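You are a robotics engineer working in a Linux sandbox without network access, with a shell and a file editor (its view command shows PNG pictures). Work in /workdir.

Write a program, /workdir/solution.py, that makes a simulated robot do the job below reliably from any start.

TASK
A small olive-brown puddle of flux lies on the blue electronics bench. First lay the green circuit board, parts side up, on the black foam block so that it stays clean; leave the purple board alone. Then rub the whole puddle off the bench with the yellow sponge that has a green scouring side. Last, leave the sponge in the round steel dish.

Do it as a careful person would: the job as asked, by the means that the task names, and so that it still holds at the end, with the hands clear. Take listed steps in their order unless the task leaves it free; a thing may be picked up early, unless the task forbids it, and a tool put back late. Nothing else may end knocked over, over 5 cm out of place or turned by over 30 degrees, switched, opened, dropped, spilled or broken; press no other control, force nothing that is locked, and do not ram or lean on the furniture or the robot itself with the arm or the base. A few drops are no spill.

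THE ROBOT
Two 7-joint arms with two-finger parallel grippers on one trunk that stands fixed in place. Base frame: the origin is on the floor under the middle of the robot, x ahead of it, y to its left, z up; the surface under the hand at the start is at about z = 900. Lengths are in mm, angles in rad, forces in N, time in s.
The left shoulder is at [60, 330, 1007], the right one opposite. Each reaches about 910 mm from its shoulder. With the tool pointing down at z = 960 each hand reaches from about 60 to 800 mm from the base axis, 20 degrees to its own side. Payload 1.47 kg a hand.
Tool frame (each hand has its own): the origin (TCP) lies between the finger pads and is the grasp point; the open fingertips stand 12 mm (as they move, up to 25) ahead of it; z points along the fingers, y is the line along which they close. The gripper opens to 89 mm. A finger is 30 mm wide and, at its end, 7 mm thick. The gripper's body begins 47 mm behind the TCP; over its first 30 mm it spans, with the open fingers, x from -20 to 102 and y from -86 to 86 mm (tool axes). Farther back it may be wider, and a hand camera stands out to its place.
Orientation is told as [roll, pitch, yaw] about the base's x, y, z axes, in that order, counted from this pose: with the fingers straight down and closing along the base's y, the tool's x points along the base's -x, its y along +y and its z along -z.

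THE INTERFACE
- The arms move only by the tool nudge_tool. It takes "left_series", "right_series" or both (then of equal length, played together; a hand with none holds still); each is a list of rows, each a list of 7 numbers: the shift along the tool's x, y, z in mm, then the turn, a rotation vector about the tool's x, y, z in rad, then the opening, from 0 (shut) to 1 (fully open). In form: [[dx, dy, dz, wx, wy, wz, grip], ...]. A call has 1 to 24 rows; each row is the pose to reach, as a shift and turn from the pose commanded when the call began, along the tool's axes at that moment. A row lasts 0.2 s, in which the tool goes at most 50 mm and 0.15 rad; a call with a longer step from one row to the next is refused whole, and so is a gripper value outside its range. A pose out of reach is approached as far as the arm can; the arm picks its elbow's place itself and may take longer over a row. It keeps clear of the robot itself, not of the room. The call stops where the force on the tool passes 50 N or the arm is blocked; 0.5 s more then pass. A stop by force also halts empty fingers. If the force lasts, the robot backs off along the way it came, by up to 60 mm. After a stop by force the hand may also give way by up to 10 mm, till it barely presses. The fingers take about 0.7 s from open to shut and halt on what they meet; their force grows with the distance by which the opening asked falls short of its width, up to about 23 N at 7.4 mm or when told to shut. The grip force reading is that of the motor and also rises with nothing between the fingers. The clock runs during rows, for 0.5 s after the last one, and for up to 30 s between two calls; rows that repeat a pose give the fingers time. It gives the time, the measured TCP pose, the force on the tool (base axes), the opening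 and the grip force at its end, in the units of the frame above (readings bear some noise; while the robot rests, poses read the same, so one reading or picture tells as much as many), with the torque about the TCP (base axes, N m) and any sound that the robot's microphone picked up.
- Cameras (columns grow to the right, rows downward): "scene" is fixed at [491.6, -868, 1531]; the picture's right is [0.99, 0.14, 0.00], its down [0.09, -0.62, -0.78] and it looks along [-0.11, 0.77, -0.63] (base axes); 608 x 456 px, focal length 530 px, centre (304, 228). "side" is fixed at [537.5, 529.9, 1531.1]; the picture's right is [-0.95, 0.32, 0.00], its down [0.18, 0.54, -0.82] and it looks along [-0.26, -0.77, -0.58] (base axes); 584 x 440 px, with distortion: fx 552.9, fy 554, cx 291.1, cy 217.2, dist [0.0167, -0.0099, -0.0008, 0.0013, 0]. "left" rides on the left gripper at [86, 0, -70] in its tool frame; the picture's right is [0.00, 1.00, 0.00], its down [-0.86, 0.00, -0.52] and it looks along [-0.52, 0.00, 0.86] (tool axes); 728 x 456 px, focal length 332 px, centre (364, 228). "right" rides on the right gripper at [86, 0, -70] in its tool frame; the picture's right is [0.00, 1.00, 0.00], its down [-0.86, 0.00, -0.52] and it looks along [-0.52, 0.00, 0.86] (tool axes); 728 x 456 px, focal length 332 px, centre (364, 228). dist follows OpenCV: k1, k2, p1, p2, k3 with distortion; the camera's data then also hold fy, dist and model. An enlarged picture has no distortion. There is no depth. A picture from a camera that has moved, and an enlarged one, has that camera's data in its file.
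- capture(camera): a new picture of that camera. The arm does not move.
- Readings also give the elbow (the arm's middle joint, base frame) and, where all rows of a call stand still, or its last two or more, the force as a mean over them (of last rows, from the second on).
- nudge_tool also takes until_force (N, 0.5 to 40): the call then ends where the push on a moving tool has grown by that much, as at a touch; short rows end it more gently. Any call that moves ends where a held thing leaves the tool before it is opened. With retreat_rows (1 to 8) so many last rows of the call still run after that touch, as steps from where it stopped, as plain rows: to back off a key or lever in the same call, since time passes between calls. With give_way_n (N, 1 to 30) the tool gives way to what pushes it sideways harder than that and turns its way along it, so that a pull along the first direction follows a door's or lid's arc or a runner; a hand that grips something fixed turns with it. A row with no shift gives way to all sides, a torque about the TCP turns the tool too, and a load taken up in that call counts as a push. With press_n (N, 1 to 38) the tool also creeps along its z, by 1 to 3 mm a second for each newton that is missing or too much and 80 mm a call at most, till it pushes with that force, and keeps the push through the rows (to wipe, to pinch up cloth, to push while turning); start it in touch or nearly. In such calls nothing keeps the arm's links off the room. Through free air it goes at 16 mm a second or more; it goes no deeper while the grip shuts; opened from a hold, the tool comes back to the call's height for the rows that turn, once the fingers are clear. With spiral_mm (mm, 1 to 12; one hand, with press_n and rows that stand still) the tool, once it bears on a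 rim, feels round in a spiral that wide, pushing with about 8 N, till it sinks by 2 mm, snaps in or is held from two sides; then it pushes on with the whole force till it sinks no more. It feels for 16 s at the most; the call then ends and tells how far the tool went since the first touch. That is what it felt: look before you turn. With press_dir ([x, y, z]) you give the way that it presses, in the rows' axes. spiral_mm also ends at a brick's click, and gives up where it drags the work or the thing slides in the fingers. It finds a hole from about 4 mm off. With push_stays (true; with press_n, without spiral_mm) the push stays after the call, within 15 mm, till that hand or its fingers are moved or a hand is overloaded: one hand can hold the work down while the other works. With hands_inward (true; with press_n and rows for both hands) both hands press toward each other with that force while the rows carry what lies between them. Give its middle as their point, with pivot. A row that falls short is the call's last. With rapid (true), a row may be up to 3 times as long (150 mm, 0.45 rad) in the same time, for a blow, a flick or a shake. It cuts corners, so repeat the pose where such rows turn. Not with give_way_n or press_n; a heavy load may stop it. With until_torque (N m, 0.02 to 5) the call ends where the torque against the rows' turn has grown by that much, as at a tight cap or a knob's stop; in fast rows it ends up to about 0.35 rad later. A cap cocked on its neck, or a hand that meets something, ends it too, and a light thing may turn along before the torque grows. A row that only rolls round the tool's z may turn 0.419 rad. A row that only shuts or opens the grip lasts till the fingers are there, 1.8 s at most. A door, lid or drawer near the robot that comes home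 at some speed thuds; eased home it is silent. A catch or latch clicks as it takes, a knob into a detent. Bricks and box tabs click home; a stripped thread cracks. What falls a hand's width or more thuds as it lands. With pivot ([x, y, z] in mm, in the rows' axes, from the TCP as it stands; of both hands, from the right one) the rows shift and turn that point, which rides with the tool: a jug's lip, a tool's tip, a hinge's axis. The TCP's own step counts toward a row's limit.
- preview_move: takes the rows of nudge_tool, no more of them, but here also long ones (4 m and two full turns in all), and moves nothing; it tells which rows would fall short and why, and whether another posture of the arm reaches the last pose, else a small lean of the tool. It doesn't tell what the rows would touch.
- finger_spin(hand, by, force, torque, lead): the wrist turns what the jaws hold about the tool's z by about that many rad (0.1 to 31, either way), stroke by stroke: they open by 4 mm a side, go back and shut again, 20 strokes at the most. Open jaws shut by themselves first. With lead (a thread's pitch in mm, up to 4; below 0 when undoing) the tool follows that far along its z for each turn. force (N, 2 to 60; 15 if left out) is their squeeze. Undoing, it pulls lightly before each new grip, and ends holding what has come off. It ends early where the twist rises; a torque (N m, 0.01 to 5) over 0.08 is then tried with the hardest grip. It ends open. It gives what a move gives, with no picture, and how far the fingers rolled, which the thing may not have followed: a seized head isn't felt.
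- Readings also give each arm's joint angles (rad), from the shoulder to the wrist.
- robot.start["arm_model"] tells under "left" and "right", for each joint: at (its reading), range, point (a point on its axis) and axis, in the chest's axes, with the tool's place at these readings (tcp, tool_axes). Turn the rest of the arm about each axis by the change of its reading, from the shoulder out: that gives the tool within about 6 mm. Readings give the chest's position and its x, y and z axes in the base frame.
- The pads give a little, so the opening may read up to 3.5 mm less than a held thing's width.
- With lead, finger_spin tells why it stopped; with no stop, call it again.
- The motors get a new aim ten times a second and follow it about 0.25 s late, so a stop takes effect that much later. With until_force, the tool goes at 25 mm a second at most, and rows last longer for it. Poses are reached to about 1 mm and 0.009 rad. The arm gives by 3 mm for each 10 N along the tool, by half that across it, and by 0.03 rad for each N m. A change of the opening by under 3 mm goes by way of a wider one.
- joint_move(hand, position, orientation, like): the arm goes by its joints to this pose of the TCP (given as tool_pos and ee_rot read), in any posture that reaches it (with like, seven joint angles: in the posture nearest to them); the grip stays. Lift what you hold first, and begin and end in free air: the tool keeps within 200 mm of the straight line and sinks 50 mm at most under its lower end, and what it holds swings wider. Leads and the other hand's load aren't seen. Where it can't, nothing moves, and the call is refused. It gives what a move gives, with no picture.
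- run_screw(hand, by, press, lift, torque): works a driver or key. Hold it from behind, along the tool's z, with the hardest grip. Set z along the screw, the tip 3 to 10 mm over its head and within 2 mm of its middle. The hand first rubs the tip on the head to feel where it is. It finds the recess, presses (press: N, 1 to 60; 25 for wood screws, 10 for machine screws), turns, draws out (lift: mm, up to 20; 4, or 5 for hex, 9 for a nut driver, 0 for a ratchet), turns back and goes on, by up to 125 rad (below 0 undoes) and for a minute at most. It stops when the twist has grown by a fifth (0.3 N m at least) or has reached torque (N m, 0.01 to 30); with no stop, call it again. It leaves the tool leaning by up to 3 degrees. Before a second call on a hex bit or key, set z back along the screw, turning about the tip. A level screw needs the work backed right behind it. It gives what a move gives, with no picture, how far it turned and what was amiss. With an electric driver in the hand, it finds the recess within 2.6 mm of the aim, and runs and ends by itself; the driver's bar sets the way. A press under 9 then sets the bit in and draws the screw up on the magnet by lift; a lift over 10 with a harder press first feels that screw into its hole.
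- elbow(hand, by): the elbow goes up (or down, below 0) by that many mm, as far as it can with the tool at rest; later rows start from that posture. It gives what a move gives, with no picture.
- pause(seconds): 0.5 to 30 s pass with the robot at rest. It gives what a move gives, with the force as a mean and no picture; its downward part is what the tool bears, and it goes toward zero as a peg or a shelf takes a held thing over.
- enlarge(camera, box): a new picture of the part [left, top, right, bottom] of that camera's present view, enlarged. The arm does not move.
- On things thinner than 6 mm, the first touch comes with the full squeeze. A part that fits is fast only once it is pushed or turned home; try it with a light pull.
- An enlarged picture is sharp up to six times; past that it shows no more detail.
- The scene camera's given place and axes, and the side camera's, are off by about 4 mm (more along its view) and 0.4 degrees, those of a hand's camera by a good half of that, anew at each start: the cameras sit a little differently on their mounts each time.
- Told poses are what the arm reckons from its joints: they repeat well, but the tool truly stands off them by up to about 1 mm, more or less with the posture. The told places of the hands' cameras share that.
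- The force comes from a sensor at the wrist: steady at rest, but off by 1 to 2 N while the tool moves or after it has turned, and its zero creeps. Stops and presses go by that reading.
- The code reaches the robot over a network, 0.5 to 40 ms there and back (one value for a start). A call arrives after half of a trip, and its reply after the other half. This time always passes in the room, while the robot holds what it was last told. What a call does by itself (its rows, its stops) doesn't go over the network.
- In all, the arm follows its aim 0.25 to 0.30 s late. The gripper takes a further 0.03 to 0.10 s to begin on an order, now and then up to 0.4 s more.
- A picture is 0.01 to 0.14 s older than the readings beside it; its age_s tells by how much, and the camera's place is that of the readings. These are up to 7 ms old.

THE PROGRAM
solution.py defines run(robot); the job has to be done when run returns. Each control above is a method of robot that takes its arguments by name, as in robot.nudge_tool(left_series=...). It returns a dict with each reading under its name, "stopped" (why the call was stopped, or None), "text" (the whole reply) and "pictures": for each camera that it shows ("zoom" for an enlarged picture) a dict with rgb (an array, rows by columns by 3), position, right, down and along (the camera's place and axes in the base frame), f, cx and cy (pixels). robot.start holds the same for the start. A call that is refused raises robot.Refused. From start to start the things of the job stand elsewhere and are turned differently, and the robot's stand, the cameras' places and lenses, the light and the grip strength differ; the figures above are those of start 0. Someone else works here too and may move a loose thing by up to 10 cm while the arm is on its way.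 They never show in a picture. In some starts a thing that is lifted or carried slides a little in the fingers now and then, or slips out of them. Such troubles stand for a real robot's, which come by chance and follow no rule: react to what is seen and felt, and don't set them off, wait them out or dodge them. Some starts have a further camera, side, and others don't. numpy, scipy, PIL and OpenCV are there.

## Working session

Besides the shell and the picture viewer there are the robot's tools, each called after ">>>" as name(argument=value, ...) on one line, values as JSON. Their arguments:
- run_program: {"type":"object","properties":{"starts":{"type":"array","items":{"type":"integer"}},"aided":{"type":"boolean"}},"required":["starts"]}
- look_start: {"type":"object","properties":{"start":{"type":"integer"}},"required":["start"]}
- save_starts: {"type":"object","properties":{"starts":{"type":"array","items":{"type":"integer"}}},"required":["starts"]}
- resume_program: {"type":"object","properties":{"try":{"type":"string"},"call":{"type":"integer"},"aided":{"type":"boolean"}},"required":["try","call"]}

Start 0 reads:
time: 0.0
left_tool_pos: [390.4, 27.6, 1098.0]
left_ee_rot: [0.0, 0.0, 0.002]
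left_wrist_force: [0.0, 0.0, 0.0]
left_torque: [0.0, 0.0, 0.0]
left_grip_width: 88.9
left_grip_force: 0.1
left_joint angles: [0.684, -0.098, 0.054, 1.775, 0.005, 1.466, -2.405]
left_elbow: [76.1, 312.9, 1303.9]
right_tool_pos: [302.9, -248.3, 1169.7]
right_ee_rot: [0.0, 0.0, 0.0]
right_wrist_force: [0.0, 0.0, 0.0]
right_torque: [0.0, 0.0, 0.0]
right_grip_width: 88.9
right_grip_force: 0.1
right_joint angles: [1.093, -0.766, -0.391, 2.012, -0.278, 1.845, -2.416]
right_elbow: [1.0, -488.0, 1252.2]
chest position: [-0.1, -0.1, 1006.9]
chest axes: [[1.0, 0.0004, 0.0], [-0.0004, 1.0, 0.0], [0.0, 0.0, 1.0]]
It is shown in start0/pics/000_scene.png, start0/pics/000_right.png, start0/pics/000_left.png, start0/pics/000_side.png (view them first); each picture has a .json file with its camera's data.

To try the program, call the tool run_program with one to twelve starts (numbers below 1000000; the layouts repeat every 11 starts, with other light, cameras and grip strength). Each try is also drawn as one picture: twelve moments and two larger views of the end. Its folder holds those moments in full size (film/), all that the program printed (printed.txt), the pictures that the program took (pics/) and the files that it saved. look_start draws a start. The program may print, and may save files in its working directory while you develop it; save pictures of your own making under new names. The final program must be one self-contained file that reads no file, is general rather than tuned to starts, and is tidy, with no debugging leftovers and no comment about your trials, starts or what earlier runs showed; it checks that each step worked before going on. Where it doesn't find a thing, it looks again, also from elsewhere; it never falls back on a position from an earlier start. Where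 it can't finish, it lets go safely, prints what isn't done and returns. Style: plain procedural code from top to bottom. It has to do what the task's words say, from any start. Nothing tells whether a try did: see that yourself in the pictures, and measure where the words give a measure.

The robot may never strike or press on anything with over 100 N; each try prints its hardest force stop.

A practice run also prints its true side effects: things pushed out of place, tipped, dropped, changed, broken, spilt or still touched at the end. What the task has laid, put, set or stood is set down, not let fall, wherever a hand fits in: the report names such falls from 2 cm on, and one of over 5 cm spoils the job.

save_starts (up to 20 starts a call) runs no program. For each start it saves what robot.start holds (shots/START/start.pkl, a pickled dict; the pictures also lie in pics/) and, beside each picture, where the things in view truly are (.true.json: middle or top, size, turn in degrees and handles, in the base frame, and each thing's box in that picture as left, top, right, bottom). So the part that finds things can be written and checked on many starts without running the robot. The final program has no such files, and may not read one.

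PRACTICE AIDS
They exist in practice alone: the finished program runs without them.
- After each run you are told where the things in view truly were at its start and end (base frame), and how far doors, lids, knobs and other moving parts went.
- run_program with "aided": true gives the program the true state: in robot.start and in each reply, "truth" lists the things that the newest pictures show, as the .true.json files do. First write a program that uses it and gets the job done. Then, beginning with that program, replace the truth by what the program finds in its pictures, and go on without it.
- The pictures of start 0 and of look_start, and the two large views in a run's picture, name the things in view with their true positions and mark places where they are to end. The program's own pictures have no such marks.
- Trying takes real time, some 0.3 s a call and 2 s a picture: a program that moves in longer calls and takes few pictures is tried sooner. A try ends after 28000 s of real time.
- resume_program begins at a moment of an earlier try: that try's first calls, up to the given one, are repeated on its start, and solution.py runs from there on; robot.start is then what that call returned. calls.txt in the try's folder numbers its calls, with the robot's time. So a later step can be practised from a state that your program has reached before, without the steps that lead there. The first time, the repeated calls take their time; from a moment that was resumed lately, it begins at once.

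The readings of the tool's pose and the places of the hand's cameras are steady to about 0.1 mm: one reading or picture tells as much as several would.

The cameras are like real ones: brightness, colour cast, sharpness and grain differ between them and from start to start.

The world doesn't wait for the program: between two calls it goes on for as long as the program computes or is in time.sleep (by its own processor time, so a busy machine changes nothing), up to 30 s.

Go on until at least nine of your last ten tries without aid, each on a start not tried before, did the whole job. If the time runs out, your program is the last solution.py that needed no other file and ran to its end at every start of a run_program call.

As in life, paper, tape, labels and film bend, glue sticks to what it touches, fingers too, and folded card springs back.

```bash
cd /workdir; ls -laR . | head -50; cat start0/pics/*.json
```

```text
.:
total 16
drwxr-xr-x  4 agent agent 4096 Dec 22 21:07 .
drwxr-xr-x 22 root  root  4096 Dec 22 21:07 ..
drwxr-xr-x  2 agent agent 4096 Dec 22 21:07 pics
drwxr-xr-x  3 agent agent 4096 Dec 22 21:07 start0

./pics:
total 8
drwxr-xr-x 2 agent agent 4096 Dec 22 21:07 .
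drwxr-xr-x 4 agent agent 4096 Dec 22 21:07 ..

./start0:
total 12
drwxr-xr-x 3 agent agent 4096 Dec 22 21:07 .
drwxr-xr-x 4 agent agent 4096 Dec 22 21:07 ..
drwxr-xr-x 2 agent agent 4096 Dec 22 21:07 pics

./start0/pics:
total 1828
drwxr-xr-x 2 agent agent   4096 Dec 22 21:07 .
drwxr-xr-x 3 agent agent   4096 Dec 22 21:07 ..
-rw-r--r-- 1 agent agent    193 Jan  1  1970 000_left.json
-rw-r--r-- 1 agent agent 523335 Jan  1  1970 000_left.png
-rw-r--r-- 1 agent agent    195 Jan  1  1970 000_right.json
-rw-r--r-- 1 agent agent 419478 Jan  1  1970 000_right.png
-rw-r--r-- 1 agent agent    196 Jan  1  1970 000_scene.json
-rw-r--r-- 1 agent agent 483071 Jan  1  1970 000_scene.png
-rw-r--r-- 1 agent agent    273 Jan  1  1970 000_side.json
-rw-r--r-- 1 agent agent 417128 Jan  1  1970 000_side.png
{"position": [304.8, 27.1, 1168.9], "right": [-0.0004, 1.0, -0.0002], "down": [0.8569, 0.0005, 0.5154], "along": [0.5154, 0.0001, -0.8569], "f": 331.9, "cx": 364.0, "cy": 228.0, "age_s": 0.089}{"position": [218.2, -248.6, 1239.3], "right": [0.0002, 1.0, -0.0007], "down": [0.8566, 0.0001, 0.5161], "along": [0.5161, -0.0007, -0.8566], "f": 331.9, "cx": 364.0, "cy": 228.0, "age_s": 0.084}{"position": [491.6, -868.0, 1531.0], "right": [0.9897, 0.1433, 0.0], "down": [0.0898, -0.6201, -0.7794], "along": [-0.1117, 0.7713, -0.6265], "f": 529.8, "cx": 304.0, "cy": 228.0, "age_s": 0.097}{"position": [537.5, 529.9, 1531.1], "right": [-0.9469, 0.3215, 0.0], "down": [0.185, 0.5448, -0.8179], "along": [-0.263, -0.7745, -0.5753], "f": 552.9, "cx": 291.1, "cy": 217.2, "fy": 554.0, "dist": [0.0167, -0.0099, -0.0008, 0.0013, 0], "model": "radial", "age_s": 0.066}
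```

View /workdir/start0/pics/000_scene.png

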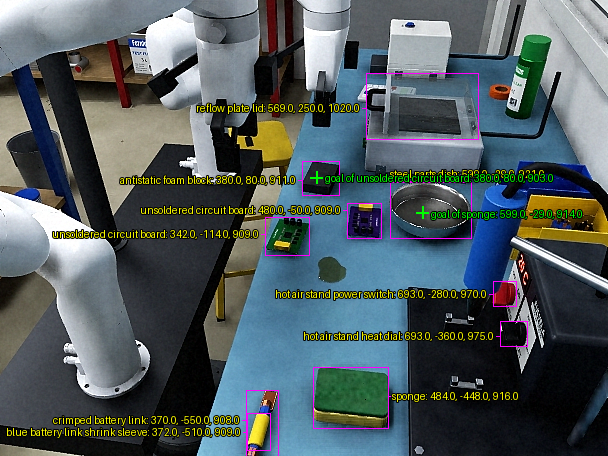

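View /workdir/start0/pics/000_right.png

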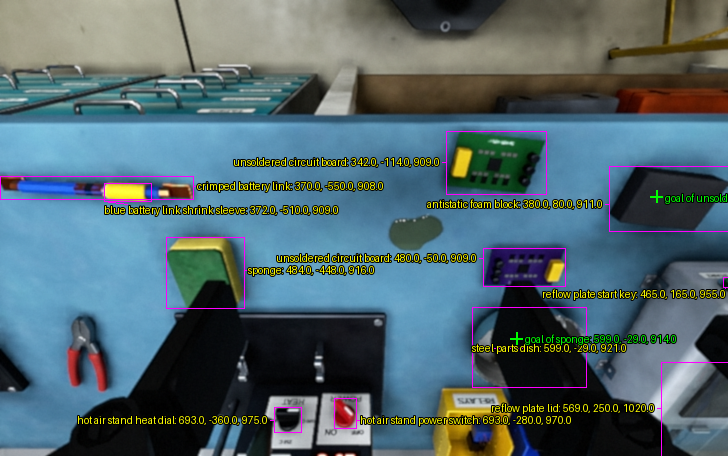

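View /workdir/start0/pics/000_left.png

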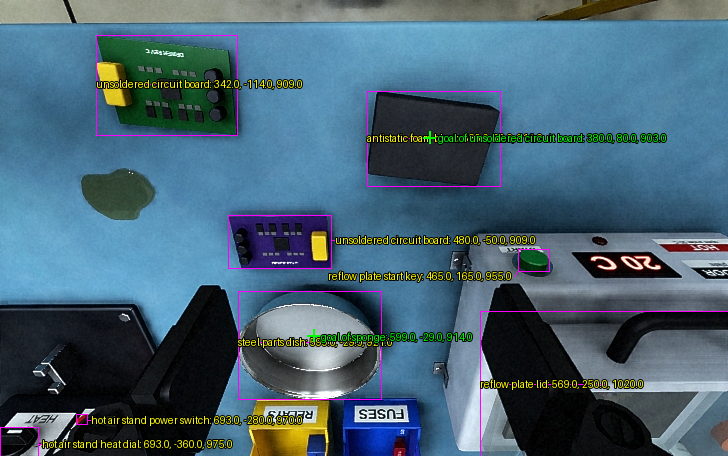

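View /workdir/start0/pics/000_side.png

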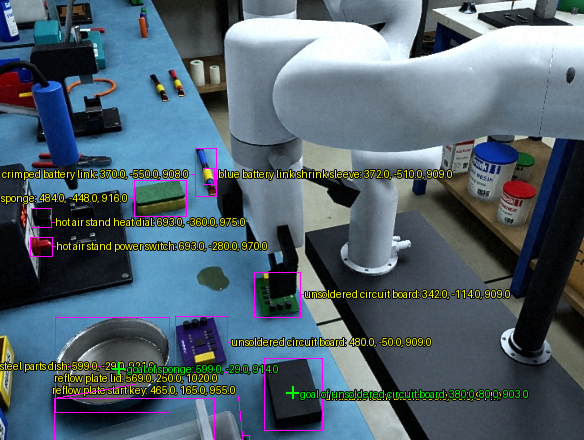

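>>> save_starts(starts=[0,1,2,3,4,5,6,7,8,9,10,11,12,13,14,15,16,17,18,19])

```text
shots/0: start.pkl, pics/000_scene.true.json, pics/000_right.true.json, pics/000_left.true.json, pics/000_side.true.json
shots/1: start.pkl, pics/000_scene.true.json, pics/000_right.true.json, pics/000_left.true.json, pics/000_side.true.json
shots/2: start.pkl, pics/000_scene.true.json, pics/000_right.true.json, pics/000_left.true.json, pics/000_side.true.json
shots/3: start.pkl, pics/000_scene.true.json, pics/000_right.true.json, pics/000_left.true.json, pics/000_side.true.json
shots/4: start.pkl, pics/000_scene.true.json, pics/000_right.true.json, pics/000_left.true.json, pics/000_side.true.json
shots/5: start.pkl, pics/000_scene.true.json, pics/000_right.true.json, pics/000_left.true.json, pics/000_side.true.json
shots/6: start.pkl, pics/000_scene.true.json, pics/000_right.true.json, pics/000_left.true.json, pics/000_side.true.json
shots/7: start.pkl, pics/000_scene.true.json, pics/000_right.true.json, pics/000_left.true.json, pics/000_side.true.json
shots/8: start.pkl, pics/000_scene.true.json, pics/000_right.true.json, pics/000_left.true.json, pics/000_side.true.json
shots/9: start.pkl, pics/000_scene.true.json, pics/000_right.true.json, pics/000_left.true.json, pics/000_side.true.json
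shots/10: start.pkl, pics/000_scene.true.json, pics/000_right.true.json, pics/000_left.true.json, pics/000_side.true.json
shots/11: start.pkl, pics/000_scene.true.json, pics/000_right.true.json, pics/000_left.true.json, pics/000_side.true.json
shots/12: start.pkl, pics/000_scene.true.json, pics/000_right.true.json, pics/000_left.true.json, pics/000_side.true.json
shots/13: start.pkl, pics/000_scene.true.json, pics/000_right.true.json, pics/000_left.true.json, pics/000_side.true.json
shots/14: start.pkl, pics/000_scene.true.json, pics/000_right.true.json, pics/000_left.true.json, pics/000_side.true.json
shots/15: start.pkl, pics/000_scene.true.json, pics/000_right.true.json, pics/000_left.true.json, pics/000_side.true.json
shots/16: start.pkl, pics/000_scene.true.json, pics/000_right.true.json, pics/000_left.true.json, pics/000_side.true.json
shots/17: start.pkl, pics/000_scene.true.json, pics/000_right.true.json, pics/000_left.true.json, pics/000_side.true.json
shots/18: start.pkl, pics/000_scene.true.json, pics/000_right.true.json, pics/000_left.true.json, pics/000_side.true.json
shots/19: start.pkl, pics/000_scene.true.json, pics/000_right.true.json, pics/000_left.true.json, pics/000_side.true.json
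```

```bash
cd /workdir; ls shots/0 shots/0/pics; cat shots/0/pics/000_scene.true.json; echo; python3 -c "
import pickle
s=pickle.load(open('shots/0/start.pkl','rb'))
for k,v in s.items():
    if k=='pictures':
        for c,p in v.items(): print(c,{a:(b if a!='rgb' else b.shape) for a,b in p.items()})
    else: print(k,repr(v))
"; nproc; python3 -V; pip list 2>/dev/null | head -50
```

```text
shots/0:
pics
start.pkl

shots/0/pics:
000_left.json
000_left.png
000_left.true.json
000_right.json
000_right.png
000_right.true.json
000_scene.json
000_scene.png
000_scene.true.json
000_side.json
000_side.png
000_side.true.json
{"time_s": 0.0, "things": [{"name": "unsoldered circuit board", "centre": [342.0, -114.0, 909.0], "size": [90.0, 60.0, 18.0], "yaw": -96.0, "tilt": 0, "foot_top_z": [900.0, 918.0], "box": [265, 217, 309, 255]}, {"name": "antistatic foam block", "centre": [380.0, 80.0, 911.0], "corners": [[346.0, 40.0, 915.0], [404.0, 33.0, 914.0], [414.0, 120.0, 914.0], [356.0, 128.0, 915.0]], "top_z": 922.0, "box": [302, 161, 339, 195]}, {"name": "sponge", "centre": [484.0, -448.0, 916.0], "corners": [[439.0, -419.0, 903.0], [440.0, -479.0, 903.0], [529.0, -477.0, 917.0], [528.0, -417.0, 903.0]], "top_z": 932.0, "box": [313, 367, 388, 428]}, {"name": "parts dish", "top": [599.0, -29.0, 914.0], "size": [94.0, 94.0], "yaw": -93.0}, {"name": "reflow plate start key", "centre": [465.0, 165.0, 955.0], "handles": [[461.0, 165.0, 955.0]], "moves": "slides", "axis": [1.0, 0.0, 0.0], "now": -0.0, "shut_open": [0.0, 4.0]}, {"name": "unsoldered circuit board", "centre": [480.0, -50.0, 909.0], "size": [90.0, 60.0, 18.0], "yaw": 90.0, "tilt": 0, "foot_top_z": [900.0, 918.0], "box": [347, 203, 381, 238]}, {"name": "steel parts dish", "centre": [599.0, -29.0, 921.0], "size": [150.0, 146.0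, 42.0], "yaw": -93.0, "tilt": 0, "foot_top_z": [900.0, 942.0], "box": [390, 182, 471, 238]}, {"name": "reflow plate lid", "centre": [569.0, 250.0, 1020.0], "handles": [[467.0, 250.0, 1018.0]], "moves": "turns", "axis": [0.0, 1.0, 0.0], "pivot": [694.0, 250.0, 990.0], "now": -0.0, "shut_open": [0.0, 95.0], "box": [366, 73, 478, 139]}, {"name": "blue battery link shrink sleeve", "centre": [372.0, -510.0, 909.0], "handles": [[372.0, -510.0, 909.0]], "moves": "slides", "axis": [-0.05, -1.0, 0.0], "now": -0.0, "shut_open": [0.0, 40.0], "box": [247, 413, 270, 450]}, {"name": "crimped battery link", "centre": [370.0, -550.0, 908.0], "size": [210.0, 18.0, 16.0], "yaw": 87.0, "tilt": 0, "foot_top_z": [900.0, 916.0], "box": [246, 390, 278, 456]}, {"name": "hot air stand power switch", "centre": [693.0, -280.0, 970.0], "handles": [[686.0, -280.0, 970.0]], "moves": "turns", "axis": [1.0, 0.0, 0.0], "pivot": [705.0, -280.0, 970.0], "now": 0.0, "shut_open": [0.0, 90.0], "box": [493, 281, 516, 306]}, {"name": "hot air stand heat dial", "centre": [693.0, -360.0, 975.0], "handles": [[686.0, -360.0, 975.0]], "moves": "turns", "axis": [1.0, 0.0, 0.0], "pivot": [705.0, -360.0, 975.0], "now": 0.0, "shut_open": [0.0, 180.0], "box": [500, 321, 527, 346]}]}
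stopped None
text 'time: 0.0\nleft_tool_pos: [390.4, 27.6, 1098.0]\nleft_ee_rot: [0.0, 0.0, 0.002]\nleft_wrist_force: [0.0, 0.0, 0.0]\nleft_torque: [0.0, 0.0, 0.0]\nleft_grip_width: 88.9\nleft_grip_force: 0.1\nleft_joint angles: [0.684, -0.098, 0.054, 1.775, 0.005, 1.466, -2.405]\nleft_elbow: [76.1, 312.9, 1303.9]\nright_tool_pos: [302.9, -248.3, 1169.7]\nright_ee_rot: [0.0, 0.0, 0.0]\nright_wrist_force: [0.0, 0.0, 0.0]\nright_torque: [0.0, 0.0, 0.0]\nright_grip_width: 88.9\nright_grip_force: 0.1\nright_joint angles: [1.093, -0.766, -0.391, 2.012, -0.278, 1.845, -2.416]\nright_elbow: [1.0, -488.0, 1252.2]\nchest position: [-0.1, -0.1, 1006.9]\nchest axes: [[1.0, 0.0004, 0.0], [-0.0004, 1.0, 0.0], [0.0, 0.0, 1.0]]'
time 0.0
left_tool_pos [390.4, 27.6, 1098.0]
left_ee_rot [0.0, 0.0, 0.002]
left_wrist_force [0.0, 0.0, 0.0]
left_torque [0.0, 0.0, 0.0]
left_grip_width 88.9
left_grip_force 0.1
left_joint angles [0.684, -0.098, 0.054, 1.775, 0.005, 1.466, -2.405]
left_elbow [76.1, 312.9, 1303.9]
right_tool_pos [302.9, -248.3, 1169.7]
right_ee_rot [0.0, 0.0, 0.0]
right_wrist_force [0.0, 0.0, 0.0]
right_torque [0.0, 0.0, 0.0]
right_grip_width 88.9
right_grip_force 0.1
right_joint angles [1.093, -0.766, -0.391, 2.012, -0.278, 1.845, -2.416]
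right_elbow [1.0, -488.0, 1252.2]
chest position [-0.1, -0.1, 1006.9]
chest axes [[1.0, 0.0004, 0.0], [-0.0004, 1.0, 0.0], [0.0, 0.0, 1.0]]
scene {'position': array([ 491.6, -868. , 1531. ]), 'right': array([0.9897, 0.1433, 0.    ]), 'down': array([ 0.0898, -0.6201, -0.7794]), 'along': array([-0.1117,  0.7713, -0.6265]), 'f': 529.8, 'cx': 304.0, 'cy': 228.0, 'age_s': 0.097, 'rgb': (456, 608, 3)}
right {'position': array([ 218.2, -248.6, 1239.3]), 'right': array([ 2.e-04,  1.e+00, -7.e-04]), 'down': array([8.566e-01, 1.000e-04, 5.161e-01]), 'along': array([ 5.161e-01, -7.000e-04, -8.566e-01]), 'f': 331.9, 'cx': 364.0, 'cy': 228.0, 'age_s': 0.084, 'rgb': (456, 728, 3)}
left {'position': array([ 304.8,   27.1, 1168.9]), 'right': array([-4.e-04,  1.e+00, -2.e-04]), 'down': array([8.569e-01, 5.000e-04, 5.154e-01]), 'along': array([ 5.154e-01,  1.000e-04, -8.569e-01]), 'f': 331.9, 'cx': 364.0, 'cy': 228.0, 'age_s': 0.089, 'rgb': (456, 728, 3)}
side {'position': array([ 537.5,  529.9, 1531.1]), 'right': array([-0.9469,  0.3215,  0.    ]), 'down': array([ 0.185 ,  0.5448, -0.8179]), 'along': array([-0.263 , -0.7745, -0.5753]), 'f': 552.9, 'cx': 291.1, 'cy': 217.2, 'fy': 554.0, 'dist': array([ 0.0167, -0.0099, -0.0008,  0.0013,  0.    ]), 'model': 'radial', 'age_s': 0.066, 'rgb': (440, 584, 3)}
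arm_model {'left': {'at': [0.68382, -0.09861, 0.05376, 1.77448, 0.00576, 1.46555, -2.40419], 'range': [[-3.05433, 3.05433], [-2.02458, 2.05949], [-3.05433, 3.05433], [-0.05236, 3.15905], [-3.05433, 3.05433], [-1.65806, 3.10669], [-3.05433, 3.05433]], 'point': [[60.0, 330.0, 0.0], [60.0, 330.0, 0.0], [37.6, 348.2, 291.6], [76.3, 313.1, 296.7], [334.3, 78.5, 337.8], [334.3, 78.5, 337.8], [390.6, 27.4, 240.8]], 'axis': [[0.0, 0.0, -1.0], [0.6317, 0.7752, 0.0], [0.0763, -0.0622, -0.9951], [0.6723, 0.7403, 0.0053], [-0.7366, 0.6682, 0.1051], [0.6718, 0.7407, -0.0004], [0.0003, 0.0003, 1.0]], 'slides': [False, False, False, False, False, False, False], 'tcp': [390.5, 27.3, 91.0], 'tool_axes': [[-1.0, -0.0007, 0.0003], [-0.0007, 1.0, -0.0003], [-0.0003, -0.0003, -1.0]]}, 'right': {'at': [1.09223, -0.76533, -0.39095, 2.01236, -0.27838, 1.84534, -2.41536], 'range': [[-3.05433, 3.05433], [-2.02458, 2.05949], [-3.05433, 3.05433], [-0.05236, 3.15905], [-3.05433, 3.05433], [-1.65806, 3.10669], [-3.05433, 3.05433]], 'point': [[60.0, -330.0, 0.0], [60.0, -330.0, 0.0], [-33.5, -510.2, 211.3], [0.4, -488.3, 244.9], [246.0, -298.7, 409.4], [246.0, -298.7, 409.4], [302.8, -248.3, 312.4]], 'axis': [[0.0, 0.0, 1.0], [-0.8876, 0.4606, 0.0], [-0.3191, -0.6149, 0.7212], [-0.694, 0.6698, 0.264], [0.7198, 0.6391, 0.2709], [-0.6638, 0.7479, -0.0005], [0.0001, -0.0005, -1.0]], 'slides': [False, False, False, False, False, False, False], 'tcp': [302.8, -248.4, 162.6], 'tool_axes': [[-1.0, 0.0002, -0.0001], [0.0002, 1.0, -0.0005], [0.0001, -0.0005, -1.0]]}}
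2
Python 3.13.15
```

```bash
cd /workdir; mkdir -p dev; cat > dev/mont.py <<'E'
import sys,cv2,numpy as np
def mont(files,out,cols=3,scale=1.0):
    ims=[cv2.imread(f) if isinstance(f,str) else f for f in files]
    h=max(i.shape[0] for i in ims); w=max(i.shape[1] for i in ims)
    rows=(len(ims)+cols-1)//cols
    M=np.zeros((rows*h,cols*w,3),np.uint8)
    for k,i in enumerate(ims):
        r,c=divmod(k,cols); M[r*h:r*h+i.shape[0],c*w:c*w+i.shape[1]]=i
        cv2.putText(M,str(k),(c*w+5,r*h+20),0,0.7,(0,0,255),2)
    if scale!=1: M=cv2.resize(M,None,fx=scale,fy=scale,interpolation=cv2.INTER_AREA)
    cv2.imwrite(out,M)
if __name__=='__main__':
    mont(sys.argv[4:],sys.argv[1],int(sys.argv[2]),float(sys.argv[3]))
E
python3 dev/mont.py dev/m1.png 3 1 $(for i in 0 1 2 3 4 5 6 7 8 9 10 11; do echo shots/$i/pics/000_scene.png; done)
python3 dev/mont.py dev/m2.png 3 0.9 $(for i in 0 1 2 3 4 5 6 7 8 9 10 11; do echo shots/$i/pics/000_right.png; done)
python3 dev/mont.py dev/m3.png 3 0.9 $(for i in 0 1 2 3 4 5 6 7 8 9 10 11; do echo shots/$i/pics/000_left.png; done)
```

```text
(no output)
```

View /workdir/dev/m1.png

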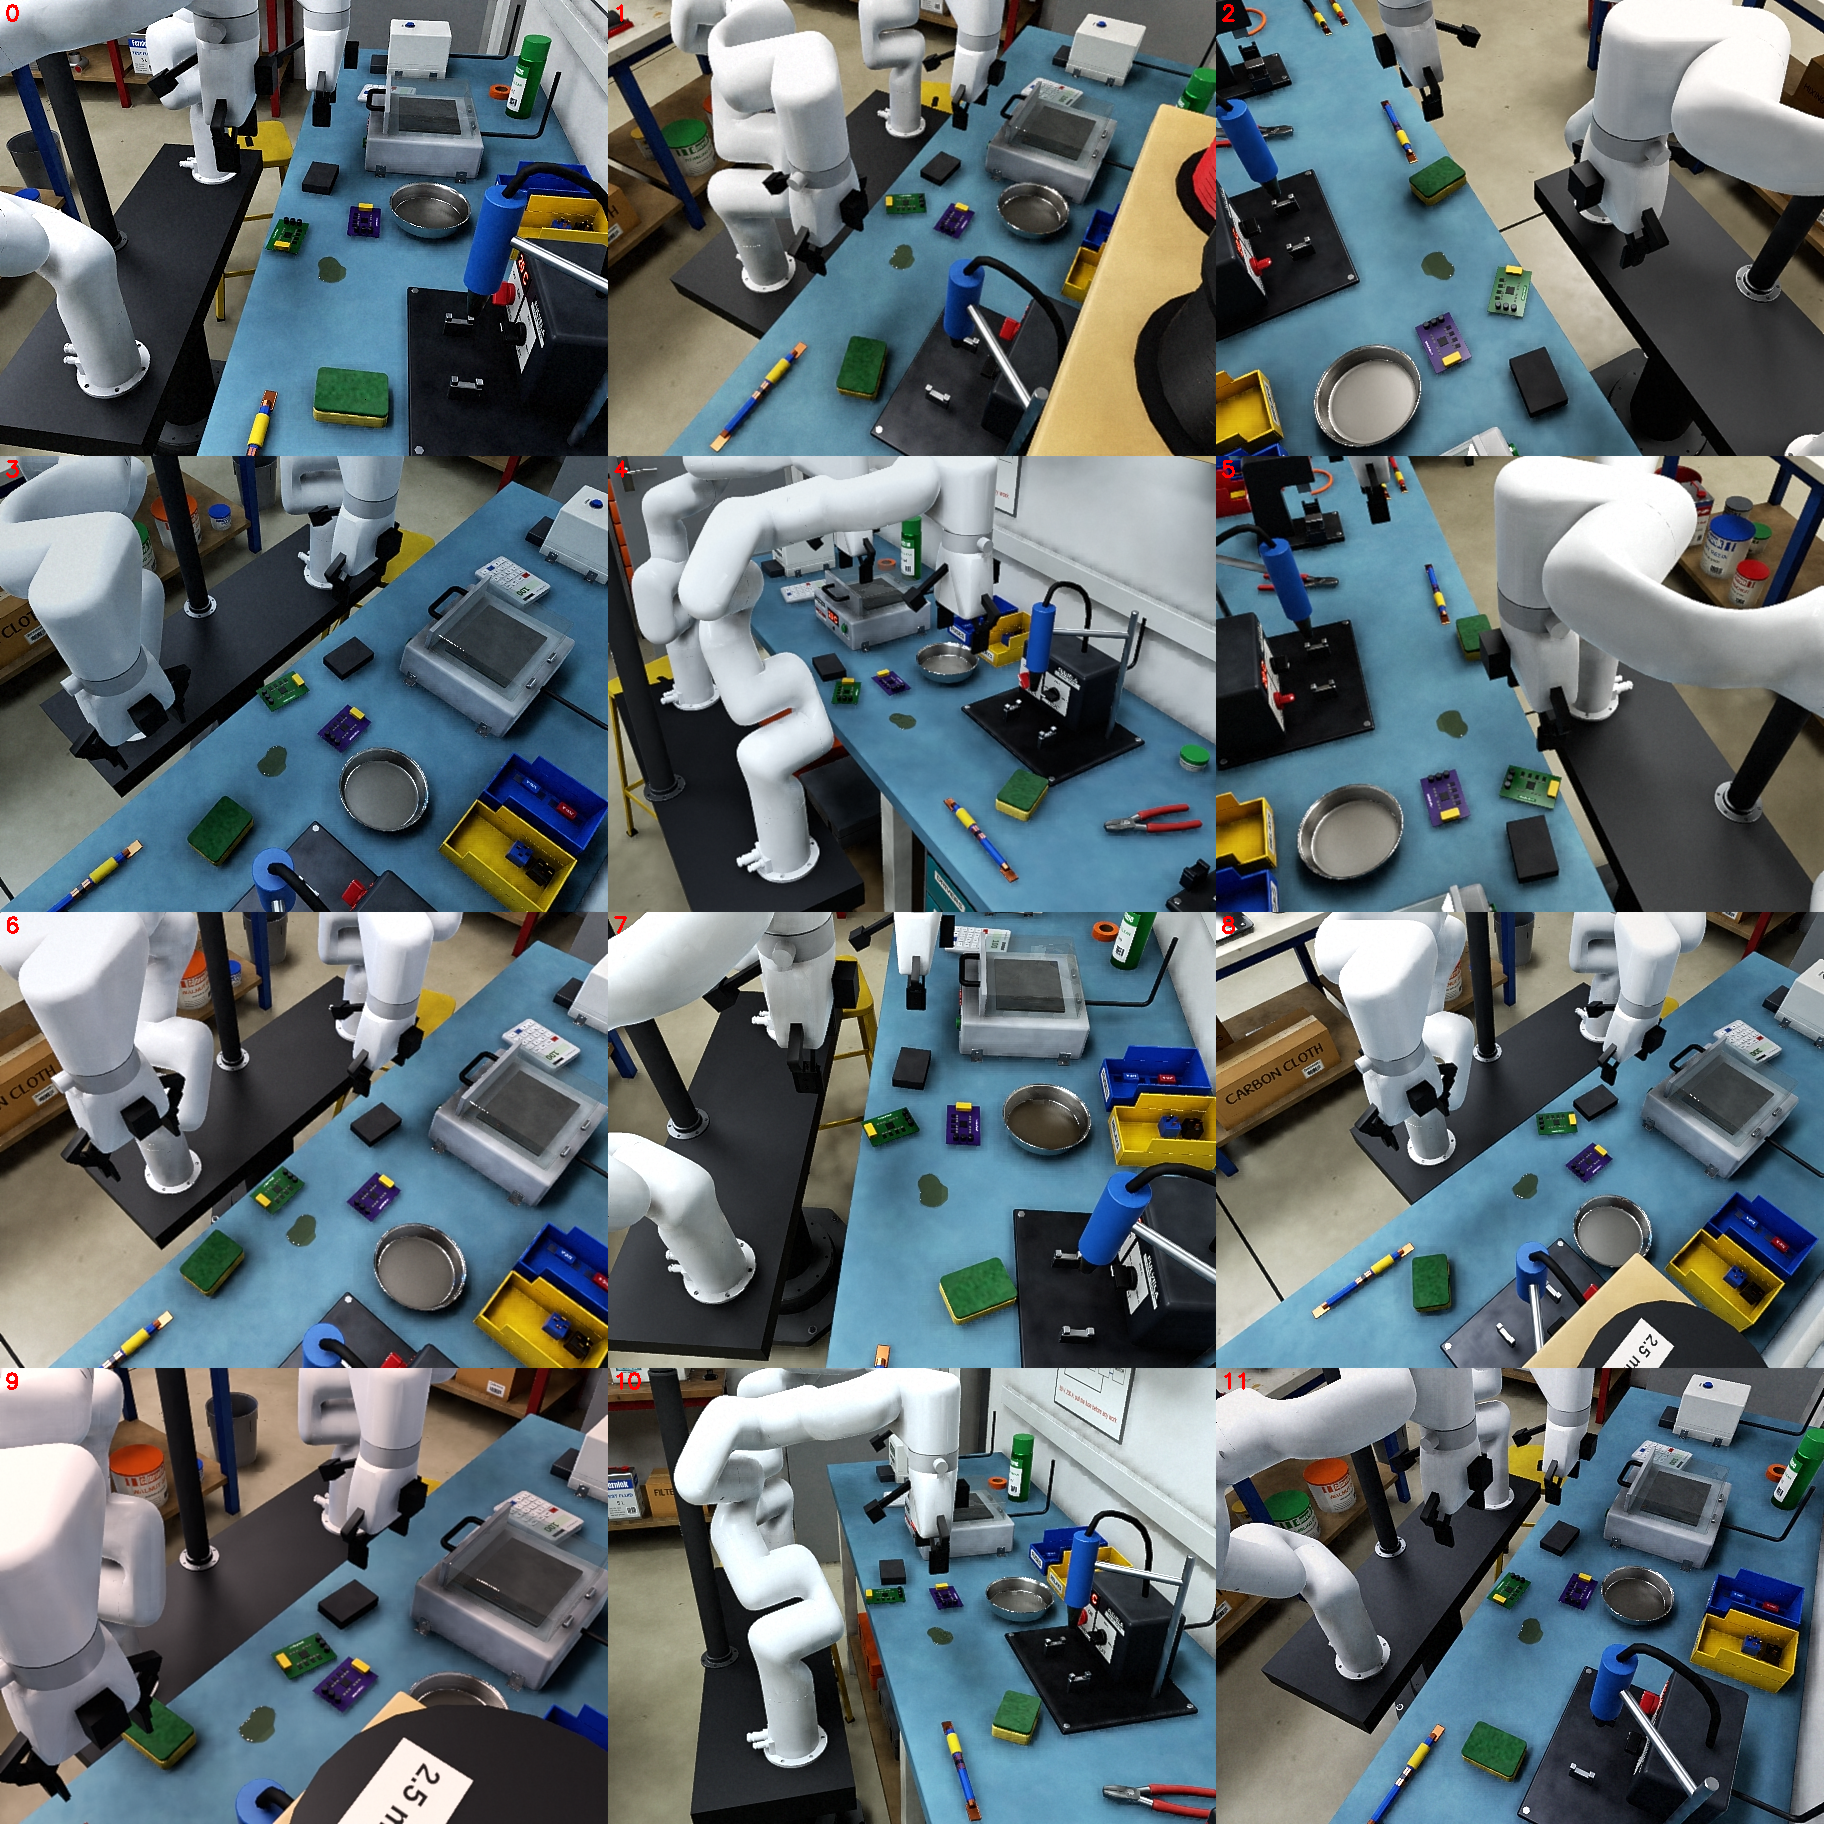

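View /workdir/dev/m2.png

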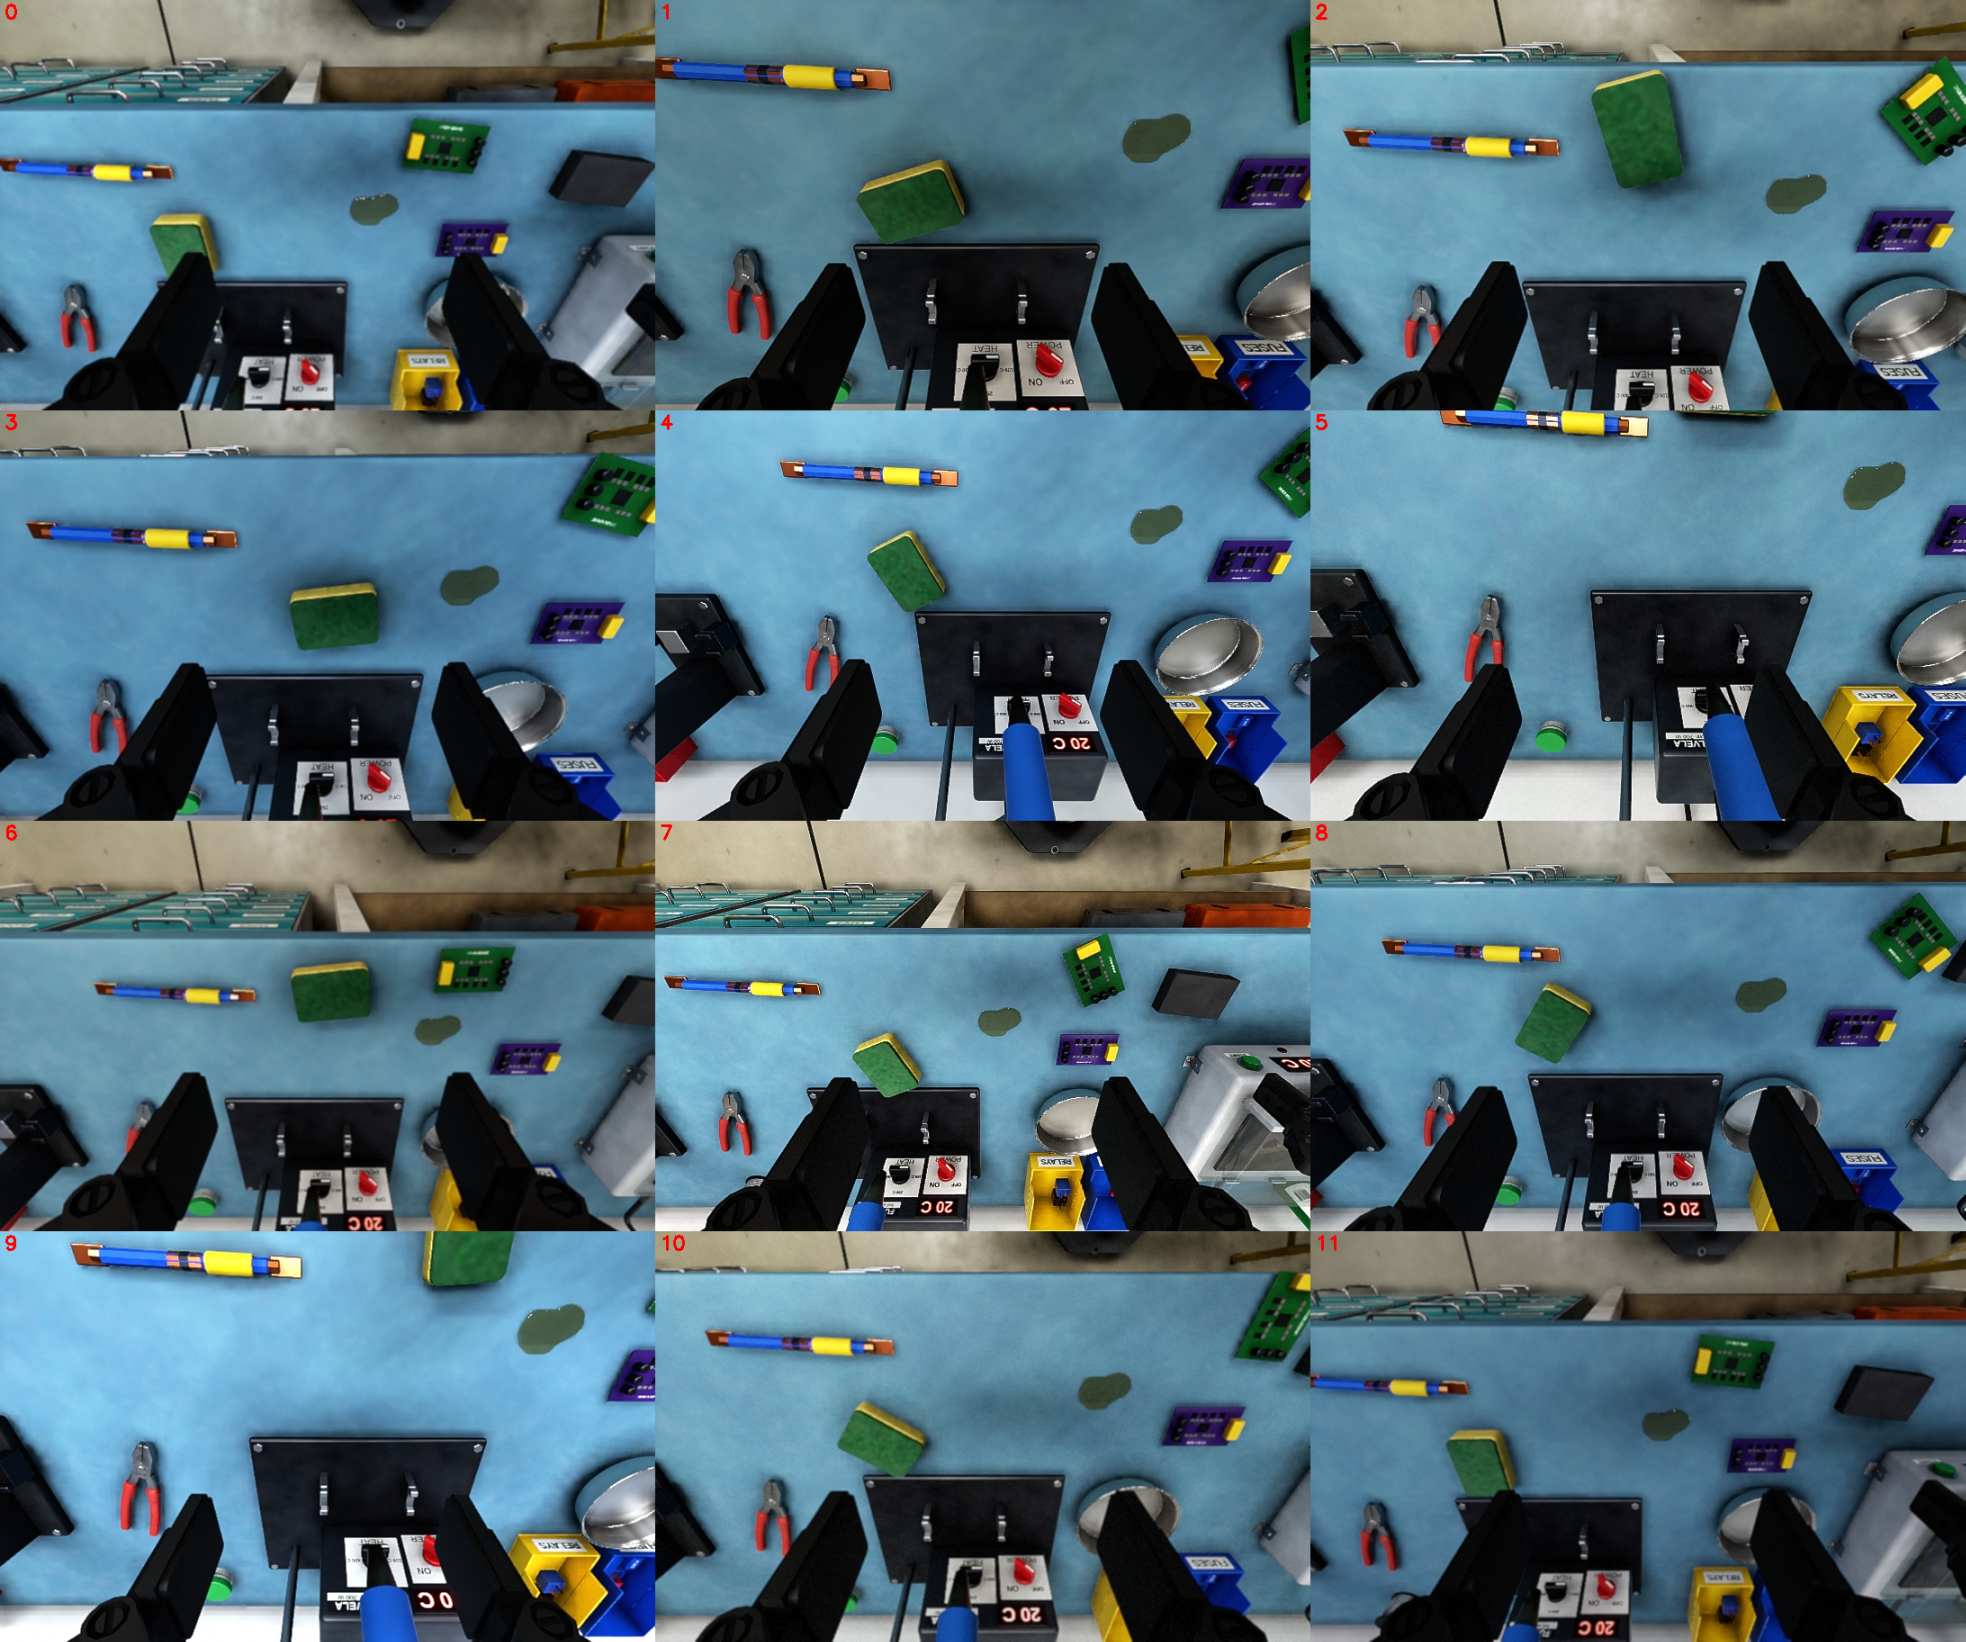

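```bash
cd /workdir; cat > dev/tab.py <<'E'
import json,pickle,glob,sys
for i in range(20):
    s=pickle.load(open(f'shots/{i}/start.pkl','rb'))
    T={}
    for f in glob.glob(f'shots/{i}/pics/*.true.json'):
        for t in json.load(open(f))['things']:
            k=(t['name'],tuple(t.get('centre',t.get('top'))))
            T[k]=t
    print(i,'L',s['left_tool_pos'],s['left_ee_rot'],'R',s['right_tool_pos'],s['right_ee_rot'],s['chest position'],s['pictures']['right']['f'],s['pictures']['right']['rgb'].shape)
    o=''
    for k,t in sorted(T.items()):
        if any(w in k[0] for w in ['circuit','foam','sponge','steel','start key','power sw']):
            o+=f"{k[0][:9]}{[int(x) for x in k[1]]}{t.get('yaw','')} "
    print('   ',o)
    if i==0: print([k for k in T])
E
python3 dev/tab.py
```

```text
0 L [390.4, 27.6, 1098.0] [0.0, 0.0, 0.002] R [302.9, -248.3, 1169.7] [0.0, 0.0, 0.0] [-0.1, -0.1, 1006.9] 331.9 (456, 728, 3)
    antistati[380, 80, 911] hot air s[693, -280, 970] reflow pl[465, 165, 955] sponge[484, -448, 916] steel par[599, -29, 921]-93.0 unsoldere[342, -114, 909]-96.0 unsoldere[480, -50, 909]90.0 
[('unsoldered circuit board', (342.0, -114.0, 909.0)), ('antistatic foam block', (380.0, 80.0, 911.0)), ('sponge', (484.0, -448.0, 916.0)), ('parts dish', (599.0, -29.0, 914.0)), ('reflow plate start key', (465.0, 165.0, 955.0)), ('unsoldered circuit board', (480.0, -50.0, 909.0)), ('steel parts dish', (599.0, -29.0, 921.0)), ('reflow plate lid', (569.0, 250.0, 1020.0)), ('blue battery link shrink sleeve', (372.0, -510.0, 909.0)), ('crimped battery link', (370.0, -550.0, 908.0)), ('hot air stand power switch', (693.0, -280.0, 970.0)), ('hot air stand heat dial', (693.0, -360.0, 975.0))]
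1 L [391.1, 24.8, 1097.8] [0.0, 0.002, 0.004] R [369.3, -414.6, 1122.3] [0.002, -0.002, 0.002] [-0.0, -0.1, 1007.1] 331.9 (456, 728, 3)
    antistati[330, 30, 911] hot air s[643, -330, 970] reflow pl[415, 115, 955] sponge[445, -486, 916] steel par[571, -14, 921]-70.0 unsoldere[312, -107, 909]-147.0 unsoldere[430, -100, 909]90.0 
2 L [320.8, -1.7, 1185.1] [0.0, 0.0, 0.002] R [406.2, -414.9, 1121.8] [0.0, 0.0, 0.0] [-0.1, -0.2, 1007.1] 331.9 (456, 728, 3)
    antistati[430, 30, 911] hot air s[743, -330, 970] reflow pl[515, 115, 955] sponge[405, -413, 916] steel par[659, -59, 921]-80.0 unsoldere[393, -133, 909]-128.0 unsoldere[530, -100, 909]90.0 
3 L [391.2, 17.9, 1141.2] [0.0, 0.0, 0.0] R [368.5, -402.2, 1135.1] [0.002, -0.001, 0.0] [0.1, -0.0, 1007.0] 331.9 (456, 728, 3)
    antistati[380, 30, 911] hot air s[693, -330, 970] reflow pl[465, 115, 955] sponge[462, -392, 916] steel par[614, -160, 921]-83.0 unsoldere[335, -119, 909]77.0 unsoldere[480, -100, 909]90.0 
4 L [391.1, -19.3, 1168.5] [0.0, 0.0, 0.002] R [364.4, -461.0, 1224.0] [-0.002, 0.0, 0.0] [-0.1, -0.1, 1007.0] 331.9 (456, 728, 3)
    antistati[330, 30, 911] hot air s[643, -330, 970] reflow pl[415, 115, 955] sponge[442, -567, 916] steel par[573, -123, 921]96.0 unsoldere[322, -83, 909]57.0 unsoldere[430, -100, 909]90.0 
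5 L [320.6, 0.3, 1203.1] [0.0, 0.0, 0.0] R [415.3, -508.2, 1194.7] [0.0, 0.0, 0.0] [-0.0, -0.1, 1007.0] 331.9 (456, 728, 3)
    antistati[330, 30, 911] hot air s[643, -330, 970] reflow pl[415, 115, 955] sponge[281, -422, 916] steel par[573, -73, 921]99.0 unsoldere[294, -73, 909]145.0 unsoldere[430, -100, 909]90.0 
6 L [387.9, -53.7, 1097.9] [0.0, 0.002, 0.002] R [289.2, -448.2, 1193.1] [0.002, -0.002, 0.002] [-0.1, 0.1, 1007.2] 331.9 (456, 728, 3)
    antistati[380, -20, 911] reflow pl[465, 65, 955] sponge[364, -443, 916] steel par[624, -217, 921]-113.0 unsoldere[339, -263, 909]-89.0 unsoldere[480, -150, 909]90.0 
7 L [389.3, 39.4, 1096.8] [0.0, 0.0, -0.002] R [287.8, -265.6, 1220.3] [0.0, -0.002, 0.0] [-0.2, -0.1, 1007.0] 331.9 (456, 728, 3)
    antistati[380, 30, 911] reflow pl[465, 115, 955] sponge[502, -415, 916] steel par[620, -100, 921]90.0 unsoldere[350, -112, 909]-152.0 unsoldere[480, -100, 909]90.0 
8 L [389.6, -37.2, 1098.0] [0.0, 0.0, -0.002] R [297.2, -451.8, 1192.6] [0.0, 0.0, 0.0] [-0.0, -0.1, 1007.0] 331.9 (456, 728, 3)
    antistati[330, -20, 911] hot air s[643, -380, 970] reflow pl[415, 65, 955] sponge[415, -563, 916] steel par[576, -248, 921]162.0 unsoldere[307, -127, 909]53.0 unsoldere[430, -150, 909]90.0 
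9 L [389.6, -39.9, 1097.9] [0.0, 0.0, 0.0] R [407.0, -520.5, 1150.5] [0.0, -0.002, 0.0] [0.0, 0.0, 1007.1] 331.9 (456, 728, 3)
    antistati[330, -20, 911] hot air s[643, -380, 970] reflow pl[415, 65, 955] sponge[289, -402, 916] steel par[597, -108, 921]87.0 unsoldere[345, -151, 909]-107.0 unsoldere[430, -150, 909]90.0 
10 L [391.4, 12.1, 1157.6] [0.0, 0.0, 0.0] R [318.8, -393.0, 1184.0] [0.0, 0.0, 0.0] [-0.1, 0.2, 1007.1] 331.9 (456, 728, 3)
    antistati[330, 30, 911] hot air s[643, -330, 970] reflow pl[415, 115, 955] sponge[444, -524, 916] steel par[576, -179, 921]-26.0 unsoldere[295, -64, 909]175.0 unsoldere[430, -100, 909]90.0 
11 L [390.0, 41.0, 1098.0] [0.0, 0.0, 0.002] R [319.2, -226.7, 1189.4] [-0.001, 0.0, -0.002] [-0.0, -0.0, 1007.0] 331.9 (456, 728, 3)
    antistati[380, 80, 911] hot air s[693, -280, 970] reflow pl[465, 165, 955] sponge[484, -448, 916] steel par[599, -29, 921]-93.0 unsoldere[342, -114, 909]-96.0 unsoldere[480, -50, 909]90.0 
12 L [389.9, 36.1, 1098.0] [0.0, 0.0, 0.002] R [352.8, -300.0, 1149.0] [0.0, 0.0, 0.0] [0.1, 0.1, 1007.1] 331.9 (456, 728, 3)
    antistati[330, 30, 911] hot air s[643, -330, 970] reflow pl[415, 115, 955] sponge[445, -486, 916] steel par[571, -14, 921]-70.0 unsoldere[312, -107, 909]-147.0 unsoldere[430, -100, 909]90.0 
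13 L [391.6, 6.6, 1167.6] [0.0, 0.0, 0.0] R [302.7, -248.9, 1192.1] [0.0, 0.0, 0.0] [-0.1, 0.1, 1007.0] 331.9 (456, 728, 3)
    antistati[430, 30, 911] reflow pl[515, 115, 955] sponge[405, -413, 916] steel par[659, -59, 921]-80.0 unsoldere[393, -133, 909]-128.0 unsoldere[530, -100, 909]90.0 
14 L [389.2, 43.4, 1097.9] [0.0, 0.0, 0.0] R [402.8, -433.3, 1121.3] [0.0, -0.002, 0.002] [-0.2, 0.1, 1006.9] 331.9 (456, 728, 3)
    antistati[380, 30, 911] hot air s[693, -330, 970] reflow pl[465, 115, 955] sponge[462, -392, 916] steel par[614, -160, 921]-83.0 unsoldere[335, -119, 909]77.0 unsoldere[480, -100, 909]90.0 
15 L [391.5, -0.7, 1147.0] [0.0, 0.0, 0.0] R [329.9, -324.8, 1148.6] [0.002, -0.002, 0.002] [0.1, 0.0, 1007.1] 331.9 (456, 728, 3)
    antistati[330, 30, 911] hot air s[643, -330, 970] reflow pl[415, 115, 955] sponge[442, -567, 916] steel par[573, -123, 921]96.0 unsoldere[322, -83, 909]57.0 unsoldere[430, -100, 909]90.0 
16 L [391.4, 16.8, 1154.1] [0.0, 0.0, 0.0] R [337.9, -356.4, 1125.2] [0.0, 0.002, 0.0] [0.2, 0.1, 1007.1] 331.9 (456, 728, 3)
    antistati[330, 30, 911] hot air s[643, -330, 970] reflow pl[415, 115, 955] sponge[281, -422, 916] steel par[573, -73, 921]99.0 unsoldere[294, -73, 909]145.0 unsoldere[430, -100, 909]90.0 
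17 L [320.2, -8.9, 1179.8] [0.0, 0.0, 0.0] R [384.4, -513.2, 1148.5] [0.0, 0.0, 0.002] [0.1, 0.1, 1007.1] 331.9 (456, 728, 3)
    antistati[380, -20, 911] hot air s[693, -380, 970] reflow pl[465, 65, 955] sponge[364, -443, 916] steel par[624, -217, 921]-113.0 unsoldere[339, -263, 909]-89.0 unsoldere[480, -150, 909]90.0 
18 L [391.6, 5.8, 1171.9] [0.0, 0.0, 0.0] R [380.2, -377.4, 1216.6] [0.0, 0.0, 0.0] [0.1, -0.0, 1007.3] 331.9 (456, 728, 3)
    antistati[380, 30, 911] hot air s[693, -330, 970] reflow pl[465, 115, 955] sponge[502, -415, 916] steel par[620, -100, 921]90.0 unsoldere[350, -112, 909]-152.0 unsoldere[480, -100, 909]90.0 
19 L [316.4, -52.0, 1199.2] [0.0, 0.0, 0.002] R [362.1, -459.7, 1175.3] [0.0, 0.0, 0.0] [0.0, 0.1, 1006.9] 331.9 (456, 728, 3)
    antistati[330, -20, 911] hot air s[643, -380, 970] reflow pl[415, 65, 955] sponge[415, -563, 916] steel par[576, -248, 921]162.0 unsoldere[307, -127, 909]53.0 unsoldere[430, -150, 909]90.0 
```

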